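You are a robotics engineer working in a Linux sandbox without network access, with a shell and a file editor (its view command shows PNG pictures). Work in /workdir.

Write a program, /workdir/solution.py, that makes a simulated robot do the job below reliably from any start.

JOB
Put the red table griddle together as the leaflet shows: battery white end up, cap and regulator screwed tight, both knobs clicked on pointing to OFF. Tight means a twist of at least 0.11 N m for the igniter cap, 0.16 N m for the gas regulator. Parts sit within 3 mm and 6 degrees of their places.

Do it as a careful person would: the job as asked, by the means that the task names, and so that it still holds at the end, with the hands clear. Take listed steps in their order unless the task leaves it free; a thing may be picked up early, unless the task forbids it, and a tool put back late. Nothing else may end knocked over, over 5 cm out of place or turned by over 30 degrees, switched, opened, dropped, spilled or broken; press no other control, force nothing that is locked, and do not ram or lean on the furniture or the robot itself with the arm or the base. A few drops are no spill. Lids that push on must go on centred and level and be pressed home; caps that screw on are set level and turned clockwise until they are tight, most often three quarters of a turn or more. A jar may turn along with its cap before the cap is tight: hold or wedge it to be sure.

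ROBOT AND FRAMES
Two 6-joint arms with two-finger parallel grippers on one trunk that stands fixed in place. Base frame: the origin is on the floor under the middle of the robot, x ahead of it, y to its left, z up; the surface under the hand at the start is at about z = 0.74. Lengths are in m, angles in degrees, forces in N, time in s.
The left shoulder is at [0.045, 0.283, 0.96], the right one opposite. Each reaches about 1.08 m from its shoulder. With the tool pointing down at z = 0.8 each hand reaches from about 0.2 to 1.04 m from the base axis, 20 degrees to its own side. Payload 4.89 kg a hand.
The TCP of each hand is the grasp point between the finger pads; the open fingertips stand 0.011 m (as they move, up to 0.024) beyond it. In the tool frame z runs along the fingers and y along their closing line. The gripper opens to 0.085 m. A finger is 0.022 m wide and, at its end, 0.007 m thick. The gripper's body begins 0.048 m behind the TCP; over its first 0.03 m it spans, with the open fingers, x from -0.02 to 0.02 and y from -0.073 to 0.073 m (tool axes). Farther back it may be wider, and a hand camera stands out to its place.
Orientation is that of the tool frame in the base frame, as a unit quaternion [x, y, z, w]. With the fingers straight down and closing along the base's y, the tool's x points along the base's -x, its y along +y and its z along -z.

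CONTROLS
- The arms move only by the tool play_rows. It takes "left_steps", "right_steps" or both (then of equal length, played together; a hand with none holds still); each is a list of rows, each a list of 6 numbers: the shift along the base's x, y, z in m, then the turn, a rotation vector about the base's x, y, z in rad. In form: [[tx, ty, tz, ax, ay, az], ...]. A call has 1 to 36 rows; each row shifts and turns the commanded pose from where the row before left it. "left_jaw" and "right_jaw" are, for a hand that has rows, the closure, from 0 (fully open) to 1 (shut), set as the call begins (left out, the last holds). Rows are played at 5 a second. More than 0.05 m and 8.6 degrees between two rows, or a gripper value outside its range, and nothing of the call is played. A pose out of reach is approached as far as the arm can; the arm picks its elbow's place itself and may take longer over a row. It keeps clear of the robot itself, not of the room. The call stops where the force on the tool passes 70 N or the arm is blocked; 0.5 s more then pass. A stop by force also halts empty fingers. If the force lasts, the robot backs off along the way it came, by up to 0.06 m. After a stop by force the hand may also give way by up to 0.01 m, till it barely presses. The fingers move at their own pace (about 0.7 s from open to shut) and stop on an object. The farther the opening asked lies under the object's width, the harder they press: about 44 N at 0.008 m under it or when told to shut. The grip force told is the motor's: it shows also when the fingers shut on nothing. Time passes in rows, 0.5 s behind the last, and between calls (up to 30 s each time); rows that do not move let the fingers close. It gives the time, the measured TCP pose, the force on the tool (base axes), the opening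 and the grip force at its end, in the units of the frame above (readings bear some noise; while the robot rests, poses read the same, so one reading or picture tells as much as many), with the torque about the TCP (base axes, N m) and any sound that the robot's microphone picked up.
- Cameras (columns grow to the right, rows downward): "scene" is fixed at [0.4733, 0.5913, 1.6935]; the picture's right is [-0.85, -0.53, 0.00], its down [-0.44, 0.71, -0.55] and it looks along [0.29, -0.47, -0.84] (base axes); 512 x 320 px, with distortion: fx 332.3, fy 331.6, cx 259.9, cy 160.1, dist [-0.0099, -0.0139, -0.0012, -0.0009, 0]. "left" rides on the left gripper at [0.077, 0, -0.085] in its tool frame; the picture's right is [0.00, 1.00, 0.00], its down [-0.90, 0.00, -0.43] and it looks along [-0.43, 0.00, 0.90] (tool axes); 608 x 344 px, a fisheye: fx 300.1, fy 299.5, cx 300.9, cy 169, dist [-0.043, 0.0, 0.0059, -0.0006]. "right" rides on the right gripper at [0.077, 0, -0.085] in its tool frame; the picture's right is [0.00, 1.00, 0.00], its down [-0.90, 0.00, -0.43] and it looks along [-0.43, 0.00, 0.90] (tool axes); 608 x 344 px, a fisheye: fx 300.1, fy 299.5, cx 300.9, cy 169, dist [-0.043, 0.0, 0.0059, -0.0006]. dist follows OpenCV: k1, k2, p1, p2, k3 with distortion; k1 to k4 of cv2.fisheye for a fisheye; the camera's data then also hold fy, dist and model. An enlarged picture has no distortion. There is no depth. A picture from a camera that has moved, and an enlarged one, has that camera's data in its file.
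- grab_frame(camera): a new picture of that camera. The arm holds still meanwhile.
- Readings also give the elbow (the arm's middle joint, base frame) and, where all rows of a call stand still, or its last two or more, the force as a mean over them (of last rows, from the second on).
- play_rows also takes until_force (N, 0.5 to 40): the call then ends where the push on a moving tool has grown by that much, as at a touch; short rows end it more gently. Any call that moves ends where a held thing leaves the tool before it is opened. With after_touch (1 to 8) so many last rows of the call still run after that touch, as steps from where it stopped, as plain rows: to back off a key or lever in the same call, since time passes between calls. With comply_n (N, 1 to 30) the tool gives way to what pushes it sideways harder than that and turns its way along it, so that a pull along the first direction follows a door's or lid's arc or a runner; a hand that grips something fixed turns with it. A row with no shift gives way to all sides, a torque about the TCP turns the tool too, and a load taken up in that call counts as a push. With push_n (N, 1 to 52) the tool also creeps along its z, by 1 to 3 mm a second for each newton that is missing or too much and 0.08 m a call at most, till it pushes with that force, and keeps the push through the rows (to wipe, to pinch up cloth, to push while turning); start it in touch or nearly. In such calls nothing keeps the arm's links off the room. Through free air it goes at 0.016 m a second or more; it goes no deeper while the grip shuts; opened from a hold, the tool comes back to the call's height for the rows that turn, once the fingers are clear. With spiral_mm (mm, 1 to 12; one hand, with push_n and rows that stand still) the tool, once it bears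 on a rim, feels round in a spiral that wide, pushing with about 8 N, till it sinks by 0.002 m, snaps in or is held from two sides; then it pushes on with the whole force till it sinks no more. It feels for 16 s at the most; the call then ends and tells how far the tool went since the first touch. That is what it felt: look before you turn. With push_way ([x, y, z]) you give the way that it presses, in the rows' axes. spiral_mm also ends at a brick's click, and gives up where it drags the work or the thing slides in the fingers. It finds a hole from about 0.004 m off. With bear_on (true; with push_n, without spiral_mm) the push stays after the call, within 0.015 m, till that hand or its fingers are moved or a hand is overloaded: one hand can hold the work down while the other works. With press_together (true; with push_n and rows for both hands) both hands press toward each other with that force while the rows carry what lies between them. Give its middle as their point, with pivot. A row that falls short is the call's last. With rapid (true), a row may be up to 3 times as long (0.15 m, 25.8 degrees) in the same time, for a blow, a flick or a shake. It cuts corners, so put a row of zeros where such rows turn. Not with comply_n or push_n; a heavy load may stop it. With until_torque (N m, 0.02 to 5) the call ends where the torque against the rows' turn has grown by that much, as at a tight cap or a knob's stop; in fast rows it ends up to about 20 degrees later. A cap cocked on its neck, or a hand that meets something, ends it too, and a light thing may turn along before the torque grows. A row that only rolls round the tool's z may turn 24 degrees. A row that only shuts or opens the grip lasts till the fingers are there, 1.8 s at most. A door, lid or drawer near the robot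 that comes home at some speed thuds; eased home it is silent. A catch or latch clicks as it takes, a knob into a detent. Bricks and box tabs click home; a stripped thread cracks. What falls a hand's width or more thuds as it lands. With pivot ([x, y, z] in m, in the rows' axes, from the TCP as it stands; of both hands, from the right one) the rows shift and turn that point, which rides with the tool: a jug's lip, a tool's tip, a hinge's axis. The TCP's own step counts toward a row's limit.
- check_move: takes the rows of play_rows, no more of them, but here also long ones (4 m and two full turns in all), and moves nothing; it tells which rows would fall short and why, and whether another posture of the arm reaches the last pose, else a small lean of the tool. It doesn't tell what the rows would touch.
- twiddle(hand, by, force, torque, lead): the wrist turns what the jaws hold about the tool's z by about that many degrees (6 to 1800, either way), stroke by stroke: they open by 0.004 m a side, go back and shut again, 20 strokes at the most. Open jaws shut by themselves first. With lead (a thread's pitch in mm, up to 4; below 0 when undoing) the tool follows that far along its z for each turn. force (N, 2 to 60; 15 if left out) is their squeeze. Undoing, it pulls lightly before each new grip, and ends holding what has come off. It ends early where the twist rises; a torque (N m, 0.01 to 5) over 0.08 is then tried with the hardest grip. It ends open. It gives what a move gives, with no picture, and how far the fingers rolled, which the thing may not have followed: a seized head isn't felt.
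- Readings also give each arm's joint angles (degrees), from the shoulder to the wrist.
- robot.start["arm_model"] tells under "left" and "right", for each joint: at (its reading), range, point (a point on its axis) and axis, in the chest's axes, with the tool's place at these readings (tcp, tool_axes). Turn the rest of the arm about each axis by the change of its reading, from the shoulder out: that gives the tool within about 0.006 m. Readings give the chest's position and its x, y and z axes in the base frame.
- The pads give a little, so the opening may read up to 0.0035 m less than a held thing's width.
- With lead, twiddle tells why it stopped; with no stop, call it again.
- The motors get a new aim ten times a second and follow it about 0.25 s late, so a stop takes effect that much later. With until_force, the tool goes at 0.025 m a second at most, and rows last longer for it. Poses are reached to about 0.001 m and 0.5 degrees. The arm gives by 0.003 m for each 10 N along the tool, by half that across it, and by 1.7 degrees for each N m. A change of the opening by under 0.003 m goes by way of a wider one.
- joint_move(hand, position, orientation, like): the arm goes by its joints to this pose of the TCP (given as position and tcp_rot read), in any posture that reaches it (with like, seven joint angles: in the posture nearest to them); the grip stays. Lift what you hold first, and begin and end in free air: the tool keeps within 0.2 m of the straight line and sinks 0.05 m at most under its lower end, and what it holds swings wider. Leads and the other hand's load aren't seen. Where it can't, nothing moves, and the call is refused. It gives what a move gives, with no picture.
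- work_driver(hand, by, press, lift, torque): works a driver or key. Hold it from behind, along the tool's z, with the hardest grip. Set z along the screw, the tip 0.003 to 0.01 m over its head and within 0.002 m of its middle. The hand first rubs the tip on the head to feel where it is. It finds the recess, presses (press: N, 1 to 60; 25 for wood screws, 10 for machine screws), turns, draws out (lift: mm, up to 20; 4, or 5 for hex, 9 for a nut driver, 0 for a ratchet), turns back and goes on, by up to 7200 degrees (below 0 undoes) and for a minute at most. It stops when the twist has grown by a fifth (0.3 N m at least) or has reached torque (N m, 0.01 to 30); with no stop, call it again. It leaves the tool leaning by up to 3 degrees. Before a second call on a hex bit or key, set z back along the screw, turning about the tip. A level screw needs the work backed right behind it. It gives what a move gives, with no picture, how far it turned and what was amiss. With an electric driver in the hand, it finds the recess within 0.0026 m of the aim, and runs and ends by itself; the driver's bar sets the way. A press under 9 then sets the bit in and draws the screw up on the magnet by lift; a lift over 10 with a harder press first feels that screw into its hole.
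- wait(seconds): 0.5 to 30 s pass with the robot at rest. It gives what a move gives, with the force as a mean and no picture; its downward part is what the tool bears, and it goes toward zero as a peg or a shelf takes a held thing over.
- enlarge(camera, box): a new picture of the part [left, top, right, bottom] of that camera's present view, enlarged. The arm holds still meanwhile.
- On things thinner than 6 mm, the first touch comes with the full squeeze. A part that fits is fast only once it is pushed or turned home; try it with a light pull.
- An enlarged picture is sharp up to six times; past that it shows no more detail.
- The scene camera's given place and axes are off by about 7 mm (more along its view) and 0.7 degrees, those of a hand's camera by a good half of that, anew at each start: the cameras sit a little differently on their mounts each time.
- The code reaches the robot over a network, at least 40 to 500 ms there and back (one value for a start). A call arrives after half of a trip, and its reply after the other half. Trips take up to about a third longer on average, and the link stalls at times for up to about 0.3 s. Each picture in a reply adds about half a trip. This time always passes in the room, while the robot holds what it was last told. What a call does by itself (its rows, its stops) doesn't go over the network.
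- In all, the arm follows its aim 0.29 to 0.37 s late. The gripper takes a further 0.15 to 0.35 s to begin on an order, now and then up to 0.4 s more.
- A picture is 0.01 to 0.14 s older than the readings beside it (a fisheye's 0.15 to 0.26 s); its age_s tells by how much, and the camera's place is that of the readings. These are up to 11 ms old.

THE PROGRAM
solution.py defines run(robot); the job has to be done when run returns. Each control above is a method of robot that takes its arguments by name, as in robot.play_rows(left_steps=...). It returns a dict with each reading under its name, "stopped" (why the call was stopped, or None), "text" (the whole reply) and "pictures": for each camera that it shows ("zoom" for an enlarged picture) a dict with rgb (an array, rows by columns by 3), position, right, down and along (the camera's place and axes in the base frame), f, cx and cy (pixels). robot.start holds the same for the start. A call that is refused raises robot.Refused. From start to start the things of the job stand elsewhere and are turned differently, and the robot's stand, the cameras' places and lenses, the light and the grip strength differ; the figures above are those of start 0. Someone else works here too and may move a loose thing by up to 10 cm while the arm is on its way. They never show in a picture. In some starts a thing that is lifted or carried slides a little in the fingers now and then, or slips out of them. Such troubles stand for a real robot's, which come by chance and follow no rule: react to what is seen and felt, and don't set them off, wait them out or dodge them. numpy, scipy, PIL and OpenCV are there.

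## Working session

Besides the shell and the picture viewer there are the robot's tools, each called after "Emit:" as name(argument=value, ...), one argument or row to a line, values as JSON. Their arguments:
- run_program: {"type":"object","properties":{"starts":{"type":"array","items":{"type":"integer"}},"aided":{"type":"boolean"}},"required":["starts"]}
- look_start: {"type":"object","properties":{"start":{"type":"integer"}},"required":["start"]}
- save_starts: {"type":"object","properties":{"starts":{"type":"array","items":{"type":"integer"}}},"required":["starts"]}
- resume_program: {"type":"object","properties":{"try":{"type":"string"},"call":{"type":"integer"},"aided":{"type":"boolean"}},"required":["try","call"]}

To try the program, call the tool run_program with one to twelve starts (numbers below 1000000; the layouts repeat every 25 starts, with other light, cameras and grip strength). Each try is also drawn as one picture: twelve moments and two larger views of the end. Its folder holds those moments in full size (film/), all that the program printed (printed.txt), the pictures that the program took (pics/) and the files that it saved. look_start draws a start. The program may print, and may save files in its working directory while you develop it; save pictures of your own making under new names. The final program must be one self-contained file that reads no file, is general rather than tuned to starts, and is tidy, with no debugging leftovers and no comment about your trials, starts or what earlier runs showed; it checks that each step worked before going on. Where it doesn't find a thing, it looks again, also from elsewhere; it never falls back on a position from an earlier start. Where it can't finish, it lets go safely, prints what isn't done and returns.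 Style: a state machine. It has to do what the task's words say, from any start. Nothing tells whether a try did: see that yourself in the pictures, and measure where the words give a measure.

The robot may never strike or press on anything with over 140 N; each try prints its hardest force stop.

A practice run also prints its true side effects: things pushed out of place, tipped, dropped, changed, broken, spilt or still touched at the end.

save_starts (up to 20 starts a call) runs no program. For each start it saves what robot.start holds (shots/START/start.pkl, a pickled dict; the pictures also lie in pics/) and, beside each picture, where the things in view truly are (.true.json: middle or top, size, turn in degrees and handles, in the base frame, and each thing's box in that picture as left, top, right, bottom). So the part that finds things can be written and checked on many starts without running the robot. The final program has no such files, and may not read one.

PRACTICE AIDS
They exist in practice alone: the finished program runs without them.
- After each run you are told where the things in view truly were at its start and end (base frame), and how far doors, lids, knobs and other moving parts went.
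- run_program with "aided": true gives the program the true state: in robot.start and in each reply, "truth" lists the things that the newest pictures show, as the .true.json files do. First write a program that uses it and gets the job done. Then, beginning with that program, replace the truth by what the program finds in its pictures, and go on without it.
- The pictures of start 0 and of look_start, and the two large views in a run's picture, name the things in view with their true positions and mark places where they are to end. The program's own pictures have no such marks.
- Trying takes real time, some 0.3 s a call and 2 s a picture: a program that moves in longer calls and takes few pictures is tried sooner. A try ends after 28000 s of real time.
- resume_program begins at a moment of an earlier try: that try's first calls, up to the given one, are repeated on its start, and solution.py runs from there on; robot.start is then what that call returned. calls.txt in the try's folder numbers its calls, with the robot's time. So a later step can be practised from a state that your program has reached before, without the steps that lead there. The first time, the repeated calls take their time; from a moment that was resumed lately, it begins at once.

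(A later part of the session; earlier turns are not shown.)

```bash
cd /workdir; cat dev/src/a_geometry.py dev/src/b_shapes.py
```

```text
import copy
import enum
import itertools
import re
from dataclasses import dataclass, replace
from functools import cached_property, lru_cache, partial
from operator import attrgetter

import cv2
import numpy as np
from scipy.spatial import ConvexHull
from scipy.spatial.transform import Rotation

inv = np.linalg.inv
norm = np.linalg.norm


# ---------------------------------------------------------------- poses
# A pose is a 4 x 4 matrix. Lengths are in mm and angles in degrees throughout.

def motion(v):
    """The pose for a shift v[:3] and a rotation vector v[3:]."""
    pose = np.eye(4)
    pose[:3, :3] = cv2.Rodrigues(np.radians(np.array(v[3:], float)))[0]
    pose[:3, 3] = v[:3]
    return pose


def shift(x=0, y=0, z=0):
    return motion([x, y, z, 0, 0, 0])


def turn(x=0, y=0, z=0):
    return motion([0, 0, 0, x, y, z])


DOWN = turn(y=180)


def rotvec(pose):
    return np.degrees(cv2.Rodrigues(np.ascontiguousarray(pose[:3, :3]))[0].ravel())


def moved(pose, points):
    return np.asarray(points, float) @ pose[:3, :3].T + pose[:3, 3]


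def about(point, v):
    """The motion v taken about a point."""
    return shift(*point) @ motion(v) @ shift(*-np.asarray(point, float))


def unit(v):
    return v / (norm(v, axis=-1, keepdims=True) + 1e-12)


def angle(a, b):
    return float(np.degrees(np.arccos(np.clip(unit(a) @ unit(b), -1, 1))))


def grid(*axes):
    return np.array(list(itertools.product(*axes)), float)


def steps(reach, step):
    return np.arange(-reach, reach + step / 2, step)


def depth_in(polygon, points):
    """How far the points lie inside a convex polygon, seen from above."""
    inward = unit(np.roll(polygon, -1, 0) - polygon)[:, ::-1] * [-1, 1]
    return (points[:, :2] @ inward.T - (polygon * inward).sum(1)).min(1)


# ---------------------------------------------------------------- solids

TABLE, GREY, RED, ORANGE, BRASS, WOOD, BLUE, DARK, SHINY = range(9)


class Solid:
    """A convex solid between two polygons, maybe with bores that are open at the top."""

    def __init__(self, low, high, colour, smooth=False, creases=(True, True), bores=()):
        self.low, self.high, self.colour = low, high, colour
        self.smooth, self.creases, self.bores = smooth, creases, bores
        around = np.roll(low, -1, 0) - low
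        self.sides = unit(np.cross(around, high - low))
        self.up = unit(np.cross(around[0], around[1]))
        self.normals = np.vstack([self.sides, -self.up, self.up])
        self.levels = (self.normals * np.vstack([low, low[0], high[0]])).sum(1)
        corners = np.vstack([low, high])
        self.centre = corners.mean(0)
        self.radius = norm(corners - self.centre, axis=1).max()

    def placed(self, pose):
        return Solid(moved(pose, self.low), moved(pose, self.high), self.colour, self.smooth, self.creases,
                     [bore.placed(pose) for bore in self.bores])

    def edges(self, inside=False):
        """Each edge as its ends, the normals of its two faces, and whether it is a crease."""
        sides = -self.sides if inside else self.sides
        for i, side in enumerate(sides):
            yield self.low[i - 1], self.low[i], sides[i - 1], self.up if inside else -self.up, self.creases[0]
            yield self.high[i - 1], self.high[i], sides[i - 1], self.up, self.creases[1]
            yield self.low[i], self.high[i], sides[i - 1], side, not self.smooth
        for bore in self.bores:
            yield from bore.edges(True)

    def span(self, eye, rays, margin, faces=None):
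        rate = rays @ self.normals[:faces].T + 1e-12
        reach = (self.levels[:faces] - margin - self.normals[:faces] @ eye) / rate
        return np.where(rate < 0, reach, 0).max(1), np.where(rate > 0, reach, np.inf).min(1)

    def hit(self, eye, rays, margin):
        """How far each ray goes till it meets the solid, shrunk by margin."""
        enter, leave = self.span(eye, rays, margin)
        for bore in self.bores:
            first, last = bore.span(eye, rays, -margin, -1)
            enter = np.where((first <= enter) & (enter <= last), last, enter)
        return np.where(enter < leave, enter, np.inf)

    def distance(self, points):
        gap = (points @ self.normals.T - self.levels).max(1)
        for bore in self.bores:
            gap = np.maximum(gap, -(points @ bore.normals[:-1].T - bore.levels[:-1]).max(1))
        return gap


def box(x, y, z, colour=GREY, **more):
    (x0, x1), (y0, y1) = sorted(x), sorted(y)
    return Solid(*(np.array([[x0, y0, h], [x1, y0, h], [x1, y1, h], [x0, y1, h]], float) for h in z), colour, **more)


def tub(core, radius, z, colour=GREY, **more):
    """A tapering box with round corners; core holds the half sizes between the corners' centres."""
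    a = np.radians([quarter + part for quarter in range(0, 360, 90) for part in (0, 30, 60, 90)])
    centres = np.repeat([[1, 1], [-1, 1], [-1, -1], [1, -1]], 4, 0) * core
    rings = [np.c_[centres + r * np.c_[np.cos(a), np.sin(a)], np.full(16, h)] for r, h in zip(radius, z)]
    return Solid(*rings, colour, smooth=True, **more)


def rod(at, radius, z, colour=GREY, facets=32, frame=np.eye(4), **more):
    """A cylinder, or with two radii a cone, along the z of frame."""
    a = np.linspace(0, 2 * np.pi, facets, endpoint=False)
    rings = [moved(frame, np.c_[at[0] + r * np.cos(a), at[1] + r * np.sin(a), np.full(facets, h)])
             for r, h in zip(np.broadcast_to(radius, 2), z)]
    return Solid(*rings, colour, smooth=facets > 8, **more)


class Shape:
    """Solids that move as one, with points along their edges."""

    def __init__(self, solids, spacing=2.0, edges=()):
        self.solids, self.colours, rows = solids, [solid.colour for solid in solids], []
        for a, b, left, right, crease in itertools.chain(edges, *(solid.edges() for solid in solids)):
            count = int(np.ceil(norm(b - a) / spacing))
            along = (np.arange(count)[:, None] + 0.5) / count
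            rows.append(np.c_[a + along * (b - a), np.tile(np.r_[unit(b - a), left, right, crease], (count, 1))])
        self.points, self.tangents, self.left, self.right, crease = np.split(np.vstack(rows), [3, 6, 9, 12], 1)
        self.crease = crease[:, 0] > 0
        self.centre = (self.points.min(0) + self.points.max(0)) / 2
        self.radius = norm(self.points - self.centre, axis=1).max()
        self.hull = self.points[np.unique(np.round(self.points / 3), axis=0, return_index=True)[1]]

    @cached_property
    def corners(self):
        return self.hull[ConvexHull(self.hull).vertices]

    def lowest(self, poses):
        return (poses[..., 2, :3] @ self.corners.T).min(-1) + poses[..., 2, 3]

    def cast(self, pose, eye, rays, margin=0.0):
        """The length and the colour of each ray's first hit."""
        eye, rays = moved(inv(pose), eye), rays @ pose[:3, :3]
        depth, colour = np.full(len(rays), np.inf), np.full(len(rays), TABLE)
        for solid in self.solids:
            to = solid.centre - eye
            near = np.flatnonzero(to @ to - (rays @ to) ** 2 < (solid.radius + 3) ** 2)
            if len(near):
                hit = solid.hit(eye, rays[near], margin)
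                closer = hit < depth[near]
                depth[near[closer]], colour[near[closer]] = hit[closer], solid.colour
        return depth, colour

    def outline(self, pose, eye):
        """The edge points that can be seen from the eye, as indices."""
        to = moved(inv(pose), eye) - self.points
        left, right = (to * self.left).sum(1) > 0, (to * self.right).sum(1) > 0
        index = np.flatnonzero((left != right) | (left & self.crease))
        rays = moved(pose, self.points[index]) - eye
        return index[self.cast(pose, eye, unit(rays), 0.2)[0] > norm(rays, axis=1)]

    def distance(self, pose, points, within=30.0):
        """The gap between each point and the shape, as far as it is under within."""
        points, gaps = moved(inv(pose), points), np.full(len(points), float(within))
        close = np.flatnonzero(norm(points - self.centre, axis=1) < self.radius + within)
        for solid in self.solids:
            near = close[norm(points[close] - solid.centre, axis=1) < solid.radius + within]
            if len(near):
                gaps[near] = np.minimum(gaps[near], solid.distance(points[near]))
        return gaps


def clearance(a, pose_a, b, pose_b, within=30.0):
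    if norm(moved(pose_a, a.centre) - moved(pose_b, b.centre)) > a.radius + b.radius + within:
        return within
    return min(b.distance(pose_b, moved(pose_a, a.hull), within).min(),
               a.distance(pose_a, moved(pose_b, b.hull), within).min())


# ---------------------------------------------------------------- the things
# Each frame lies at the middle of the thing's foot. The body's x points to its back, its y to its left.

def body_shape():
    solids = [
        box((-90, 90), (-139.9, 139.9), (12, 69.6), RED, bores=[box((-87, 87), (-137, 137), (15, 69.6))]),
        box((-87, 87), (-137, 137), (14, 16.3)),
        box((-169.4, -90), (-139.9, 139.9), (12, 46), RED),
        box((90, 101), (-59.6, 129.6), (30, 55.3), RED, bores=[box((93.5, 97.9), (-55.7, 125.7), (34, 55.3))]),
        box((90, 145.7), (-132.4, -71.8), (22, 37.6), bores=[box((93, 141.7), (-128.4, -75.8), (25, 37.6))]),
        rod((-133, 110), 9.9, (46, 58), DARK, bores=[rod((-133, 110), 7.4, (46, 58))]),
        rod((-133, -110), 11.4, (46, 49.8), BRASS, facets=6),
        rod((-133, -110), 4.85, (49.8, 61), BRASS, facets=16)]
    for side in (1, -1):
        solids += [
            box((-64.6, 64.6), (139.9 * side, 151 * side), (30, 55.3), RED,
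                bores=[box((-60.7, 60.7), (143.5 * side, 147.9 * side), (34, 55.3))]),
            rod((-133, 43 * side), 19.3, (46, 48)),
            rod((-133, 43 * side), 2.7, (48, 59.3), BRASS, facets=12)]
        for end, pin in ((-1, (4, 2.6)), (1, (2.2, 1.3))):
            post = (72 * end, 122 * side)
            solids += [
                rod(post, 9.1, (16, 82), bores=[rod(post, 4.8, (66, 82))]),
                box((60.8 * end, 83 * end), (46 * side, 74 * side), (16, 33.7)),
                rod((72 * end, 60 * side), pin, (33.7, 42.8), facets=12)]
    return Shape(solids, 3)


def guard_shape(length):
    return Shape([box((-1.5, 1.5), (-length / 2, length / 2), (0, 52), SHINY)])


def plate_shape():
    solids = [
        box((-90, 90), (-138, 138), (12, 17), DARK, creases=(True, False)),
        box((-90, -87), (-138, 138), (12, 23), DARK),
        box((87, 90), (-87, 138), (12, 38), DARK),
        box((87, 90), (-138, -117), (12, 38), DARK),
        box((89, 112), (-117, -87), (14, 17))]
    for side in (1, -1):
        solids.append(box((-90, 90), (135 * side, 138 * side), (12, 38), DARK))
        solids += [rod((72 * end, 122 * side), 4, (0, 12), DARK, facets=12) for end in (1, -1)]
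    return Shape(solids, 3)


ALONG_X = shift(z=9) @ turn(y=90)
BURNER_SHAPE = Shape([
    rod((0, 0), 9, (-36, 62), frame=ALONG_X),
    rod((0, 0), 9, (-62, -36), BRASS, frame=ALONG_X),
    box((-83, -61), (-12, 12), (0, 3), bores=[rod((-72, 0), 5, (0, 3))]),
    box((61, 83), (-12, 12), (0, 3), bores=[rod((72, 0), 3.5, (0, 3))])])
BATTERY_SHAPE = Shape([rod((0, 0), 7, (0, 35.5), BLUE), rod((0, 0), 7, (35.5, 48.5)), rod((0, 0), 2.6, (48.5, 50))])
HOLDER_SHAPE = Shape([box((-22, 22), (-22, 22), (0, 20), WOOD, bores=[rod((0, 0), 8.4, (6, 20))])])
CAP_SHAPE = Shape([
    rod((0, 0), 14, (-19.1, 0), ORANGE, frame=DOWN, creases=(False, True), bores=[rod((0, 0), 10.6, (-17, 0), frame=DOWN)]),
    rod((0, 0), 10.5, (15, 17), DARK, creases=(False, False)),
    rod((0, 0), (13.7, 13.2), (18.7, 20), ORANGE, creases=(False, False))])
REGULATOR_SHAPE = Shape([
    rod((0, 0), 11.5, (0, 17), BRASS),
    rod((0, 0), 18, (17, 35.3), creases=(True, False)),
    rod((0, 0), (17.6, 6), (35, 39.4), creases=(False, False)),
    rod((0, 0), 6, (39, 50), creases=(False, True))])
KNOB_SHAPE = Shape([
    rod((0, 0), 17.8, (0, 14), DARK, creases=(True, False)),
    rod((0, 0), (17.5, 15), (13.7, 20), DARK, creases=(False, False)),
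    box((1, 15.5), (-2, 2), (19.5, 20.5), ORANGE)])
CUP_SHAPE = Shape([tub((16, 19), (5.3, 7), (0.8, 39.7), SHINY, bores=[tub((16, 19), (3, 4.7), (2.6, 39.7))])])
BLOCK_SHAPE = Shape([box((-55, 55), (-100, 100), (0, 20), WOOD, bores=[
    box((x - 2.3, x + 2.3), (-half, half), (6, 20)) for x, half in ((-40, 61), (0, 61), (40, 91))])], 3)


# ---------------------------------------------------------------- the hand

CAMERA = shift(77, 0, -85) @ turn(y=-25.5) @ turn(z=90)


def fingertip(opening):
    """How far the fingertips stand beyond the TCP."""
    return 24 - 57.15 + np.sqrt(57.15 ** 2 - (opening / 2 - 5.6) ** 2) + opening / 200


def pads_shape(opening):
    """The sharp edges of the two pads, as the hand's camera sees them."""
    end, facing, edges = fingertip(opening) - 3.87, np.array([1.0, 0, -1]), []
    top, low = end - 34, end - 3.5
    for side in (1, -1):
        face, inner, outer = (side * (opening / 2 + y) for y in (0.02, 1.53, 6.65))
        for a, b in (((11, inner, top), (11, inner, low)), ((11, outer, top), (11, outer, low)),
                     ((11, inner, top), (11, outer, top)), ((11, face, end), (11, outer, end)),
                     ((-10.8, face, top), (-10.8, face, low)), ((10, face, top), (-10, face, top)),
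                     ((-10.8, face, top), (-10.8, face + 3.5 * side, top))):
            edges.append((np.array(a), np.array(b), facing, facing, True))
    return Shape([], 0.5, edges)


@lru_cache(maxsize=32)
def hand_shape(opening, whole=True):
    """The hand with its camera, or only the fingers."""
    tip, half, solids = fingertip(opening), opening / 2, []
    for side in (1, -1):
        elbow = 61 + half / 6
        rings = [box((-19.5, 19.5), (side * inner, side * outer), (z, z)).low for inner, outer, z in (
            (7, elbow, tip - 92), (half + 2, half + 32, tip - 49), (half + 2, half + 14, tip - 38))]
        solids += [
            box((-11, 11), (side * half, side * (half + 7)), (tip - 38, tip)),
            box((-8, 8), (side * (half + 7), side * (half + 13)), (tip - 38, tip - 8)),
            Solid(rings[0], rings[1], DARK), Solid(rings[1], rings[2], DARK)]
    if whole:
        solids += [rod((0, 0), 42, (-200, -64), facets=8), box((30, 100), (-22, 22), (-125, -78))]
    return Shape(solids, 4)
```

```bash
cd /workdir; cat dev/src/c_vision.py dev/src/d_hand.py
```

```text
# ---------------------------------------------------------------- pictures

TABLE_TOP = 740.2
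RANDOM = np.random.default_rng(0)
# How far a pose may be off along and about x, y and z. A search leaves alone what is under 1.
RESTING = np.array([3, 3, 0.4, 0.1, 0.1, 6])
RIDING = np.array([2, 2, 0.9, 2, 2, 0.9])
PINCHED = np.array([2, 0.2, 2, 0.9, 4, 0.9])
TUMBLED = np.array([3, 3, 3, 6, 6, 6])
# Red over green and blue over green, as logarithms against the table's, for each colour but DARK.
HUES = np.float32([[0, 0], [0.12, 0.17], [0.9, 0.07], [0.62, -0.6], [0.36, -0.8], [0.3, -0.15], [-0.35, 0.58]])
# How well the colour seen (column) speaks for the colour due (row).
ALIKE = np.array([
    [1.0, 0.0, 0.0, 0.0, 0.0, 0.0, 0.0, 0.0],
    [0.0, 1.0, 0.0, 0.0, 0.0, 0.2, 0.0, 0.5],
    [0.0, 0.0, 1.0, 0.0, 0.0, 0.0, 0.0, 0.5],
    [0.0, 0.0, 0.4, 1.0, 0.3, 0.7, 0.0, 0.0],
    [0.0, 0.0, 0.0, 0.6, 1.0, 0.5, 0.0, 0.0],
    [0.0, 0.0, 0.0, 0.0, 0.0, 1.0, 0.0, 0.0],
    [0.0, 0.0, 0.0, 0.0, 0.0, 0.0, 1.0, 0.0],
    [0.0, 0.3, 0.0, 0.0, 0.0, 0.0, 0.0, 1.0],
    [0.3, 1.0, 0.3, 0.0, 0.0, 0.6, 0.0, 0.9]])
# Points spread evenly through the unit cube.
SCATTER = np.arange(1, 5001)[:, None] * 1.2207440846 ** -np.arange(1, 4) % 1


@lru_cache(maxsize=8192)
def sketch(shape, x, y, z, scale):
    """Points on a shape, round it, on its edges and a little along these, as seen from one side; with their colours."""
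    eye, band = shape.centre + unit(np.array([x, y, z])) * np.exp(scale / 2.5), 4 + shape.radius / 12
    count, home = 240 if shape.radius > 100 else 80, np.eye(4)
    low, high = shape.points.min(0) - band, shape.points.max(0) + band
    rays = unit(low + (high - low) * SCATTER[:14 * count] - eye)
    depth, colour = shape.cast(home, eye, rays)
    depth = np.where(np.isfinite(depth), depth, shape.cast(home, eye, rays, -band)[0] + band)
    weight, edges = np.bincount(colour)[colour] ** -0.6 * np.isfinite(depth), shape.outline(home, eye)
    shares = (np.arange(count) + 0.5) / count
    picks = np.concatenate([np.searchsorted(total, shares * total[-1]) for total in
                            (np.cumsum(weight * (colour != TABLE)), np.cumsum(weight * (colour == TABLE)))])
    edges = edges[(shares * len(edges)).astype(int)] if len(edges) else np.zeros(count, int)
    points = np.vstack([eye + rays[picks] * np.minimum(depth[picks, None], 999),
                        shape.points[edges], shape.points[edges] + shape.tangents[edges]])
    return np.float32(points).reshape(4, count, 3), colour[picks[:count]]


class View:
    """A picture from a hand's camera. mount is that camera's pose on the tool, tint the table's hue in it."""

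    def __init__(self, picture, mount, tint=None):
        given = np.eye(4)
        u, _, vt = np.linalg.svd(np.c_[picture['right'], picture['down'], picture['along']])
        given[:3, :3], given[:3, 3] = u @ vt, np.array(picture['position']) * 1000
        self.tool = given @ inv(CAMERA)
        self.camera = self.tool @ mount
        self.eye = self.camera[:3, 3]
        self.focal, self.middle = float(picture['f']), np.float32([picture['cx'], picture['cy']])
        self.hiders = []
        self.rgb = cv2.GaussianBlur(picture['rgb'].astype(np.float32), (0, 0), 0.6)
        self.size = np.array(self.rgb.shape[1::-1])
        self.contrast = np.sqrt(self.rgb + 4) @ np.float32([[6, 22, 11], [6, -22, 11], [6, 0, -22]])
        self.tint, self.labels = self.colours(tint)
        self.edges = self.find_edges()

    def colours(self, tint):
        """The table's hue, found here if not given, and each pixel's colour."""
        logs = np.log(self.rgb + 8)
        hue, light = logs[..., ::2] - logs[..., 1:2], logs.mean(2)
        if tint is None:
            green = -hue.sum(2)
            low, high = np.percentile(green, [86, 94])
            tint = np.median(hue[(green >= low) & (green <= high)], 0)
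        labels = (((hue - tint)[..., None, :] - HUES) ** 2).sum(3).argmin(2)
        table = np.r_[light[labels == TABLE], light[labels == RED] + 0.5, light.mean()]
        labels[np.median(table) - light > np.array([9, 0.55, 1, 1, 9, 9, 9])[labels]] = DARK
        return tint, np.uint8(labels)

    def find_edges(self):
        """For each of eight directions, the pixels on an edge that runs that way."""
        smooth = cv2.GaussianBlur(self.contrast, (0, 0), 1.3)
        slope = cv2.Sobel(smooth, -1, 1, 0) + 1j * cv2.Sobel(smooth, -1, 0, 1)
        slope = np.sqrt((slope ** 2).sum(2)) * 10
        edges = cv2.Canny(np.int16(slope.real), np.int16(slope.imag), 90, 150, L2gradient=True) > 0
        return np.array([edges & (np.abs(np.cos(np.angle(slope) - way)) < 0.36) for way in np.arange(8) * np.pi / 8])

    @cached_property
    def to_edge(self):
        return np.dstack([cv2.distanceTransform(np.uint8(~edges), cv2.DIST_L2, 3) for edges in self.edges])

    def without_known_edges(self):
        view, known = copy.copy(self), np.zeros(self.edges.shape, np.uint8)
        for shape, pose, _ in self.hiders:
            _, pixels, normals = self.edge_points(shape, pose)
            along = 5 * normals[:, ::-1] * [1, -1]
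            for way, mask in enumerate(known):
                near = np.abs(normals @ [np.cos(way * np.pi / 8), np.sin(way * np.pi / 8)]) < 0.6
                cv2.polylines(mask, np.int32(np.stack([pixels - along, pixels + along], 1)[near]), False, 1, 7)
        view.edges = self.edges & (known == 0)
        vars(view).pop('to_edge', None)
        return view

    def among(self, hiders):
        """The same view with more known shapes in it, each as (shape, pose, margin)."""
        view = copy.copy(self)
        view.hiders = self.hiders + hiders
        vars(view).pop('backdrop', None)
        return view

    def project(self, points):
        return self.pixels(moved(inv(self.camera), points))

    def pixels(self, local):
        return self.middle + self.focal * local[..., :2] / np.maximum(local[..., 2:], 1)

    def rays(self, pixels):
        return unit(np.c_[(pixels - self.middle) / self.focal, np.ones(len(pixels))]) @ self.camera[:3, :3].T

    def cast(self, rays):
        """How far the sight is free of known shapes along each ray, and the colour that is due there."""
        free, due = np.full(len(rays), np.inf), np.full(len(rays), TABLE)
        for shape, pose, margin in self.hiders:
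            depth, colour = shape.cast(pose, self.eye, rays, -margin)
            due = np.where(depth + 2 * margin < free, colour, due)
            free = np.minimum(free, depth + 2 * margin)
        return free, due

    @cached_property
    def backdrop(self):
        """Two pictures: how far the sight is free, and how little the known shapes explain the colour seen."""
        columns, rows = (np.arange(2, size, 4) for size in self.size)
        free, due = (cv2.resize(np.float32(cast).reshape(len(columns), len(rows)).T, tuple(self.size),
                                interpolation=cv2.INTER_NEAREST) for cast in self.cast(self.rays(grid(columns, rows))))
        return np.pad(free[1:-1, 1:-1], 1), np.float32(1 - ALIKE[due.astype(int), self.labels])

    def sees(self, points):
        pixels, rays = self.project(points), points - self.eye
        return ((pixels > 4) & (pixels < self.size - 5)).all(1) & (self.cast(unit(rays))[0] > norm(rays, axis=1))

    @staticmethod
    def sample(image, pixels):
        lots = np.array_split(np.clip(pixels, -10, 2000).astype(np.float32), len(pixels) // 30000 + 1)
        return np.concatenate([cv2.remap(image, lot, None, cv2.INTER_LINEAR, borderMode=cv2.BORDER_REPLICATE)
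                               for lot in lots])

    def ground(self, wanted):
        """Where the rays of some of the wanted pixels meet a known shape or the table's plane."""
        rows, columns = np.nonzero(wanted[::4, ::4])
        rays = self.rays(4.0 * np.c_[columns, rows])
        depth = np.minimum(self.backdrop[0][4 * rows, 4 * columns], (TABLE_TOP - self.eye[2]) / rays[:, 2])
        points = self.eye + rays * depth[:, None]
        return points[(rays[:, 2] < -0.45) & (points[:, 2] < TABLE_TOP + 100)]

    def bare_points(self, table):
        """Places where no known shape is in the way and the table is seen, or is not seen."""
        wanted = ((self.labels == TABLE) == table) & (self.backdrop[0] == np.inf)
        return self.ground(cv2.erode(np.uint8(wanted), np.ones((9, 9))))

    def odd_points(self, shape):
        """Places that show a colour of the shape where no known shape explains it, or beside an edge."""
        odd = cv2.erode(np.uint8(self.backdrop[1] > 0.45), np.ones((5, 5))) | (self.to_edge.min(2) < 1.2)
        return self.ground(odd & (ALIKE[shape.colours].max(0) > 0.8)[self.labels])

    def tally(self, shape, poses, slack):
        """For each pose, the shares that agree and that are seen: of the shape's colours, its ground and its edges."""
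        poses = np.float32(inv(self.camera) @ poses)
        eyes = -(poses[:, None, :3, 3] @ poses[:, :3, :3])[:, 0] - shape.centre
        sides = np.round(np.c_[5 * unit(eyes), 2.5 * np.log(np.maximum(norm(eyes, axis=1), shape.radius + 50))])
        _, first, side = np.unique(sides @ [1, 16, 256, 4096], return_index=True, return_inverse=True)
        points, colours = (np.array(lot)[side] for lot in zip(*(sketch(shape, *key) for key in sides[first])))
        points = points @ poses[:, None, :3, :3].swapaxes(2, 3) + poses[:, None, None, :3, 3]
        pixels, depth = self.pixels(points), np.sqrt(np.einsum('...i,...i', points[:, :3], points[:, :3]))
        at = np.clip(pixels[:, :3] + 0.5, 0, self.size - 1).astype(np.int32) @ np.int32([1, self.size[0]])
        (free, odd), labels = self.backdrop, self.labels.take(at[:, :2])
        along = pixels[:, 3] - pixels[:, 2]
        way = np.round(np.arctan2(along[..., 1], along[..., 0]) * 8 / np.pi).astype(np.int32) % 8
        miss = self.to_edge.take(8 * at[:, 2] + way) / (1.5 + slack * self.focal / depth[:, 2])
        blame = 0.5 + 0.4 * (ALIKE[shape.colours].max(0) == 1)
        agreed = np.stack([ALIKE[colours, labels[:, 0]] * (0.8 + 0.2 * odd.take(at[:, 0])),
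                           1 - blame[labels[:, 1]] * odd.take(at[:, 1]), 1 / (1 + miss ** 2)], 1)
        seen = free.take(at) > depth - 3 - slack
        return np.array([(agreed * seen).mean(2), seen.mean(2)])

    def edge_points(self, shape, pose):
        """The shape's edge points in view: their places, their pixels and the edges' normals there."""
        index = shape.outline(pose, self.eye)
        points, tangents = moved(pose, shape.points[index]), shape.tangents[index] @ pose[:3, :3].T
        pixels = self.project(points)
        keep = np.flatnonzero(self.sees(points) & (np.abs((unit(points - self.eye) * tangents).sum(1)) < 0.96))
        keep = keep[np.unique(np.round(pixels[keep] / 3) @ [1, 1000], return_index=True)[1]]
        along = unit(self.project(points[keep] + 0.1 * tangents[keep]) - pixels[keep])
        return points[keep], pixels[keep], along[:, ::-1] * [1, -1]

    def edge_profiles(self, pixels, normals, reach):
        """The strength of an edge at each half pixel along the normals, up to reach either way."""
        line = pixels[:, None] + steps(reach + 3, 0.5)[:, None] * normals[:, None]
        beside = 1.3 * (normals[:, ::-1] * [1, -1])[:, None]
        profile = sum(self.sample(self.contrast, line + k * beside) for k in (-1, 0, 1)) / 3
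        slope = cv2.filter2D(profile, -1, np.float32([[-0.06, -0.22, -0.38, 0, 0.38, 0.22, 0.06]]))
        return norm(slope, axis=2)[:, 6:-6]

    def nearest_edges(self, pixels, normals, reach):
        """The offset and the strength of the edge that best fits each point."""
        strength, offsets = self.edge_profiles(pixels, normals, reach + 0.5), steps(reach, 0.5)
        before, here, after = strength[:, :-2], strength[:, 1:-1], strength[:, 2:]
        merit = ((here >= before) & (here > after)) * np.sqrt(here) * np.exp(-(offsets / reach) ** 2)
        best = np.arange(len(pixels)), merit.argmax(1)
        curve = np.minimum(before[best] - 2 * here[best] + after[best], -1e-6)
        between = np.clip(0.25 * (before[best] - after[best]) / curve, -0.5, 0.5)
        return offsets[best[1]] + between, here[best] * (merit[best] > 0)


def fit(shape, pose, views, spread, frame=None, reaches=(8, 5, 3, 2, 2)):
    """Draws a pose onto the edges in the views; gives it with the share of edge points that then lie on an edge.

    spread tells how far the pose may be off, as a motion in frame (by default at the shape's middle).
    """
    frame = shift(*moved(pose, shape.centre)) if frame is None else frame
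    prior, spread, support = pose, np.array(spread, float), 0.0
    nudges = [frame @ motion(0.01 * axis) @ inv(frame) for axis in np.eye(6)]
    for reach in reaches:
        rows = [np.zeros((0, 8))]
        for view in views:
            points, pixels, normals = view.edge_points(shape, pose)
            if len(points):
                nudged = view.project(np.array([moved(nudge, points) for nudge in nudges]))
                rows.append(np.c_[((nudged - pixels) * normals).sum(2).T / 0.01,
                                  np.transpose(view.nearest_edges(pixels, normals, reach))])
        rows = np.vstack(rows)
        if len(rows) < 8:
            return pose, 0.0
        rates, misses, weights = rows[:, :6], rows[:, 6], np.clip(rows[:, 7] / 8 - 0.2, 0, 1)
        off = inv(frame) @ pose @ inv(prior) @ frame
        step = np.zeros(6)
        for scale in reach * np.array([1, 0.6, 0.4, 0.3, 0.3]):
            trust = weights / (1 + ((misses - rates @ step) / scale) ** 2) ** 2 / (4 * reach)
            step = np.linalg.solve(rates.T @ (rates * trust[:, None]) + np.diag(spread ** -2),
                                   rates.T @ (trust * misses) - np.r_[off[:3, 3], rotvec(off)] / spread ** 2)
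        pose = frame @ motion(step) @ inv(frame) @ pose
        support = float(np.mean((np.abs(misses - rates @ step) < 1.5) & (weights > 0.1)))
    return pose, support


def due_share(shape, views):
    """How much of a shape the views together have to show."""
    return (0.5 if shape.radius < 60 else 0.25) * (1 + 0.4 * len(views))


def shares(shape, poses, views, slack):
    """The tallies of all views together: what agrees, of what is seen. Too little seen counts against a pose."""
    agreed, seen = np.concatenate([sum(view.tally(shape, lot, slack) for view in views)
                                   for lot in np.array_split(poses, len(poses) // 1000 + 1)], 1)
    return agreed / np.maximum(seen, due_share(shape, views))


def merits(shape, poses, views, slack):
    return (shares(shape, poses, views, slack) ** [0.5, 0.25, 0.5]).prod(1)


def jiggled(shape, poses, size, spread, axes):
    """The poses, each moved at random by about size, in the directions about the axes that spread leaves free."""
    arms = np.sqrt(((shape.corners - shape.centre) ** 2 @ (1 - np.eye(3))).max(0))
    moves = RANDOM.normal(0, size, (len(poses), 2, 3)) * (RANDOM.random((len(poses), 2, 3)) < 0.6)
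    moves[:, 1] = (poses[:, :3, :3] @ (1.3 * moves[:, 1] / arms)[..., None])[..., 0]
    moves = (moves @ axes * (spread >= 1).reshape(2, 3)) @ axes.T
    middles = poses[:, :3, :3] @ shape.centre + poses[:, :3, 3] + moves[:, 0]
    poses = centred(shape, Rotation.from_rotvec(moves[:, 1]).as_matrix() @ poses[:, :3, :3], middles)
    poses[:, 2, 3] += np.maximum(TABLE_TOP - 1.5 - shape.lowest(poses), 0)
    return poses


def centred(shape, turns, middles):
    poses = np.tile(np.eye(4), (len(turns), 1, 1))
    poses[:, :3, :3], poses[:, :3, 3] = turns, middles - turns @ shape.centre
    return poses


def distinct(shape, poses, worth, count, apart):
    """The best poses that differ from each other."""
    marks = (poses[:, :3, :3] @ np.c_[shape.centre, shape.centre[:, None] + np.diag(np.ptp(shape.hull, axis=0)) / 2]
             + poses[:, :3, 3:]).reshape(len(poses), -1)
    order, kept = np.argsort(-worth)[:3000], []
    while len(order) and len(kept) < count:
        kept.append(order[0])
        order = order[norm(marks[order] - marks[order[0]], axis=1) > 2 * apart]
    return poses[kept]


def judge(shape, pose, views, spread, axes=np.eye(3)):
    """Fits a pose and gives its merit, from 0 to 1, with it."""
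    frame = shift(*moved(pose, shape.centre))
    frame[:3, :3] = axes
    pose, support = fit(shape, pose, views, spread, frame, (5, 3, 2, 2))
    colours, ground, edges = shares(shape, pose[None], views, 0)[0]
    return np.sqrt(colours * np.sqrt(ground) * min(support, 1.7 * edges)), pose


def search(shape, seeds, views, spread, size, count, axes=np.eye(3), allowed=lambda poses: 1):
    """Lets the best count of the seed poses climb to what the views show, in steps of about size at first."""
    poses, worth = seeds, merits(shape, seeds, views, size / 2) * allowed(seeds)
    for step, count in zip(np.geomspace(size, 0.7, 9), np.geomspace(count, 2 + count / 20, 9).round()):
        poses = distinct(shape, poses, worth, count, max(step, 3))
        for _ in range(3 if spread is TUMBLED else 1):
            tried = jiggled(shape, np.repeat(poses, 40, 0), step, spread, axes)
            tried[::40] = poses
            worth = (merits(shape, tried, views, step / 2) * allowed(tried)).reshape(-1, 40)
            poses, worth = tried[worth.argmax(1) + 40 * np.arange(len(poses))], worth.max(1)
    return [judge(shape, pose, views, spread, axes) for pose in poses]


def search_near(shape, pose, views, spread, axes=np.eye(3)):
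    """The best find close to a pose. It leaves that pose only for a clear gain."""
    size = max(3, shape.radius / 25)
    seeds = jiggled(shape, np.repeat(pose[None], 600, 0), 2 * size, spread, axes)
    merit, pose = judge(shape, pose, views, spread, axes)
    return best_of(search(shape, seeds, views, spread, size, 8, axes) + [(merit + 0.02, pose)])


def best_of(finds):
    return max(finds, key=lambda find: find[0], default=(0.0, None))


def pointer_turn(view, pose):
    """How far a knob's pointer is turned from where the knob's pose has it; None if it is not seen."""
    points = grid(steps(14, 0.25), steps(14, 0.25), [20.5])
    points = points[(norm(points[:, :2], axis=1) < 13.5) & view.sees(moved(pose, points))]
    if len(points) < 4000:
        return None
    warmth = view.sample(view.contrast, view.project(moved(pose, points))[:, None])[:, 0, 2]
    low, high = np.percentile(warmth, [50, 97])
    mark = points[warmth > (low + high) / 2, :2]
    sizes, axes = np.linalg.eigh(np.cov(mark.T))
    way = axes[:, 1] * np.sign(axes[:, 1] @ mark.mean(0))
    return float(np.degrees(np.arctan2(way[1], way[0]))) if 5 * sizes[0] < sizes[1] < 25 else None


def camera_mount(picture, opening):
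    """The camera's pose on the tool, from the pads' light side faces; None if they are not made out."""
    view, pads = View(picture, CAMERA), pads_shape(opening)
    tip, marks = fingertip(opening), []
    for side in (1, -1):
        marks += [(11, side * (opening / 2 + y), tip - z, sign) for z in range(12, 36, 4)
                  for y, sign in ((0.6, -1), (2.5, 1), (5.7, 1), (7.6, -1))]
        marks += [(11, side * (opening / 2 + y), tip - z, sign) for y in (2.5, 3.5, 4.5, 5.5)
                  for z, sign in ((39.2, -1), (36.5, 1))]
    marks = np.array(marks)
    offsets = grid(steps(15, 0.75), steps(15, 0.75), steps(18, 1.5)) @ view.camera[:3, :3].T
    light = view.sample(cv2.GaussianBlur(view.contrast.sum(2), (0, 0), 1.5),
                        view.project(moved(view.tool, marks[:, :3]) + offsets[:, None]))
    pose = shift(*offsets[(light @ marks[:, 3]).argmax()]) @ view.tool
    pose, support = fit(pads, pose, [view], [10, 10, 10, 1, 1, 1], reaches=(4, 4, 3, 2, 2))
    return inv(pose) @ view.camera if support > 0.7 else None


# ---------------------------------------------------------------- the arms

WIDE_BOX, NEAR_BOX = [131, 2, 471, 342], [186, 110, 416, 340]
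STILL = [0.0] * 6
UP = np.array([0.0, 0, 1])


class Trouble(Exception):
    """A step did not work."""


def heading(tool):
    """The turn of the closing line about the upright."""
    return np.degrees(np.arctan2(-tool[..., 0, 1], tool[..., 1, 1]))


def raised(pose, height):
    return shift(z=height) @ pose


def withdrawn(tool, height):
    """The tool raised along the faces of its pads."""
    way = UP - tool[2, 1] * tool[:3, 1]
    return shift(*way * height / way[2]) @ tool


def between(start, end, share):
    """A pose on the way; the heading never passes the wrist's end stop."""
    first, last = (turn(z=-heading(pose)) @ pose for pose in (start, end))
    pose = (turn(z=heading(start) + share * (heading(end) - heading(start)))
            @ turn(*share * rotvec(last @ inv(first))) @ first)
    pose[:3, 3] = start[:3, 3] + share * (end[:3, 3] - start[:3, 3])
    return pose


def rows_between(start, end, step):
    swing = sum(norm(rotvec(between(start, end, share + 0.25) @ inv(between(start, end, share))))
                for share in (0, 0.25, 0.5, 0.75))
    count = int(max(norm(end[:3, 3] - start[:3, 3]) / step, swing / min(7, 0.3 * step))) + 1
    poses = [between(start, end, share) for share in np.linspace(0, 1, count + 1)]
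    return [np.r_[(b - a)[:3, 3] / 1000, np.radians(rotvec(b @ inv(a)))].tolist() for a, b in zip(poses, poses[1:])]


class Hand:
    """One arm with its gripper and camera. Its pose is the reading, corrected by the last picture's place."""

    def __init__(self, robot, side):
        self.robot, self.side = robot, side
        self.sign = 1 if side == 'left' else -1
        axes = np.array(robot.start['chest axes']).T
        self.shoulder = 1000 * (axes @ robot.start['arm_model'][side]['point'][0] + robot.start['chest position'])
        self.mount, self.tint, self.bias = CAMERA, None, np.eye(4)
        self.read(robot.start)
        self.home = shift(620, 400 * self.sign, TABLE_TOP + 300) @ DOWN

    def read(self, reply):
        self.reading = np.eye(4)
        self.reading[:3, :3] = Rotation.from_quat(reply[self.side + '_tcp_rot']).as_matrix()
        self.reading[:3, 3] = 1000 * np.array(reply[self.side + '_position'])
        self.opening = 1000 * reply[self.side + '_gripper_width']
        self.stopped, self.text = reply['stopped'] or '', reply['text']

    @property
    def pose(self):
        return self.bias @ self.reading

    def reaches(self, tools):
        """Whether the arm gets to these poses without stretching out or meeting the wrist's end stop."""
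        wrist = tools[..., :3, 3] - 242 * tools[..., :3, 2] - self.shoulder
        out = np.maximum(norm(wrist[..., :2], axis=-1), 134)
        pan = np.arctan2(wrist[..., 1], wrist[..., 0]) + self.sign * np.arcsin(133.7 / out)
        ahead = np.stack([np.cos(pan), np.sin(pan), 0 * pan], -1)
        wrist = wrist - 100 * unit(np.cross(tools[..., :3, 2], np.cross(UP, ahead)))
        roll = np.maximum(np.abs(heading(tools) - np.degrees(pan)), np.abs(heading(tools)))
        return (out > 330) & (np.hypot((wrist * ahead).sum(-1), wrist[..., 2]) < 808) & (roll < 160)

    def gaze(self, point, yaw):
        """The pose from which the camera looks at a point, leaning outward no more than the reach needs; or None."""
        tool = shift(*point) @ turn(z=yaw) @ DOWN @ shift(-45, 0, -160)
        outward = np.cross(unit((point - self.shoulder) * [1, 1, 0]), UP)
        leaning = (about(point, np.r_[0, 0, 0, lean * outward]) @ tool for lean in range(0, 31, 5))
        return next((pose for pose in leaning if self.reaches(pose)), None)

    def play(self, rows, opening=None, **options):
        if opening is not None:
            options[self.side + '_jaw'] = float(np.clip(1 - opening / 85, 0, 1))
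        for part in np.array_split(rows, (len(rows) + 35) // 36):
            self.read(self.robot.play_rows(**{self.side + '_steps': part.tolist()}, **options))
            if self.stopped:
                break

    def move(self, *poses, step=45.0, **options):
        """Goes through the poses, halting at each; tells whether it got to the end."""
        rows = []
        for start, end in zip((self.pose,) + poses, poses):
            rows += [STILL] * bool(rows) + rows_between(start, end, step)
        self.play(rows, **options)
        return not self.stopped

    def go(self, *poses, **options):
        if not self.move(*poses, **options) and norm((self.pose - poses[-1])[:3, 3]) > 3:
            raise Trouble(f'the {self.side} hand was stopped: {self.stopped}')

    def settle(self, pose, within):
        """Makes up for the arm's scatter."""
        for _ in range(4):
            if norm((self.pose - pose)[:2, 3]) < within and abs(self.pose[2, 3] - pose[2, 3]) < 1.5:
                break
            self.go(pose)

    def set_jaws(self, opening):
        self.play([STILL], opening)

    def holds(self, width):
        return abs(self.opening - width) < min(3.5, 0.65 * width) and 'left the tool' not in self.stopped

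    def screw(self, by, **options):
        """Turns what lies between the fingers; gives how far they rolled."""
        self.read(self.robot.twiddle(hand=self.side, by=by, **options))
        return abs(float(re.search(r'fingers rolled: (\S+)', self.text)[1]))

    def picture(self, box):
        return self.robot.enlarge(camera=self.side, box=box)['pictures']['zoom']

    def look(self):
        view = View(self.picture(WIDE_BOX), self.mount, self.tint)
        self.tint, self.bias = view.tint, view.tool @ inv(self.reading)
        return view.among([(hand_shape(self.opening, False), view.tool, 0.7)])
```

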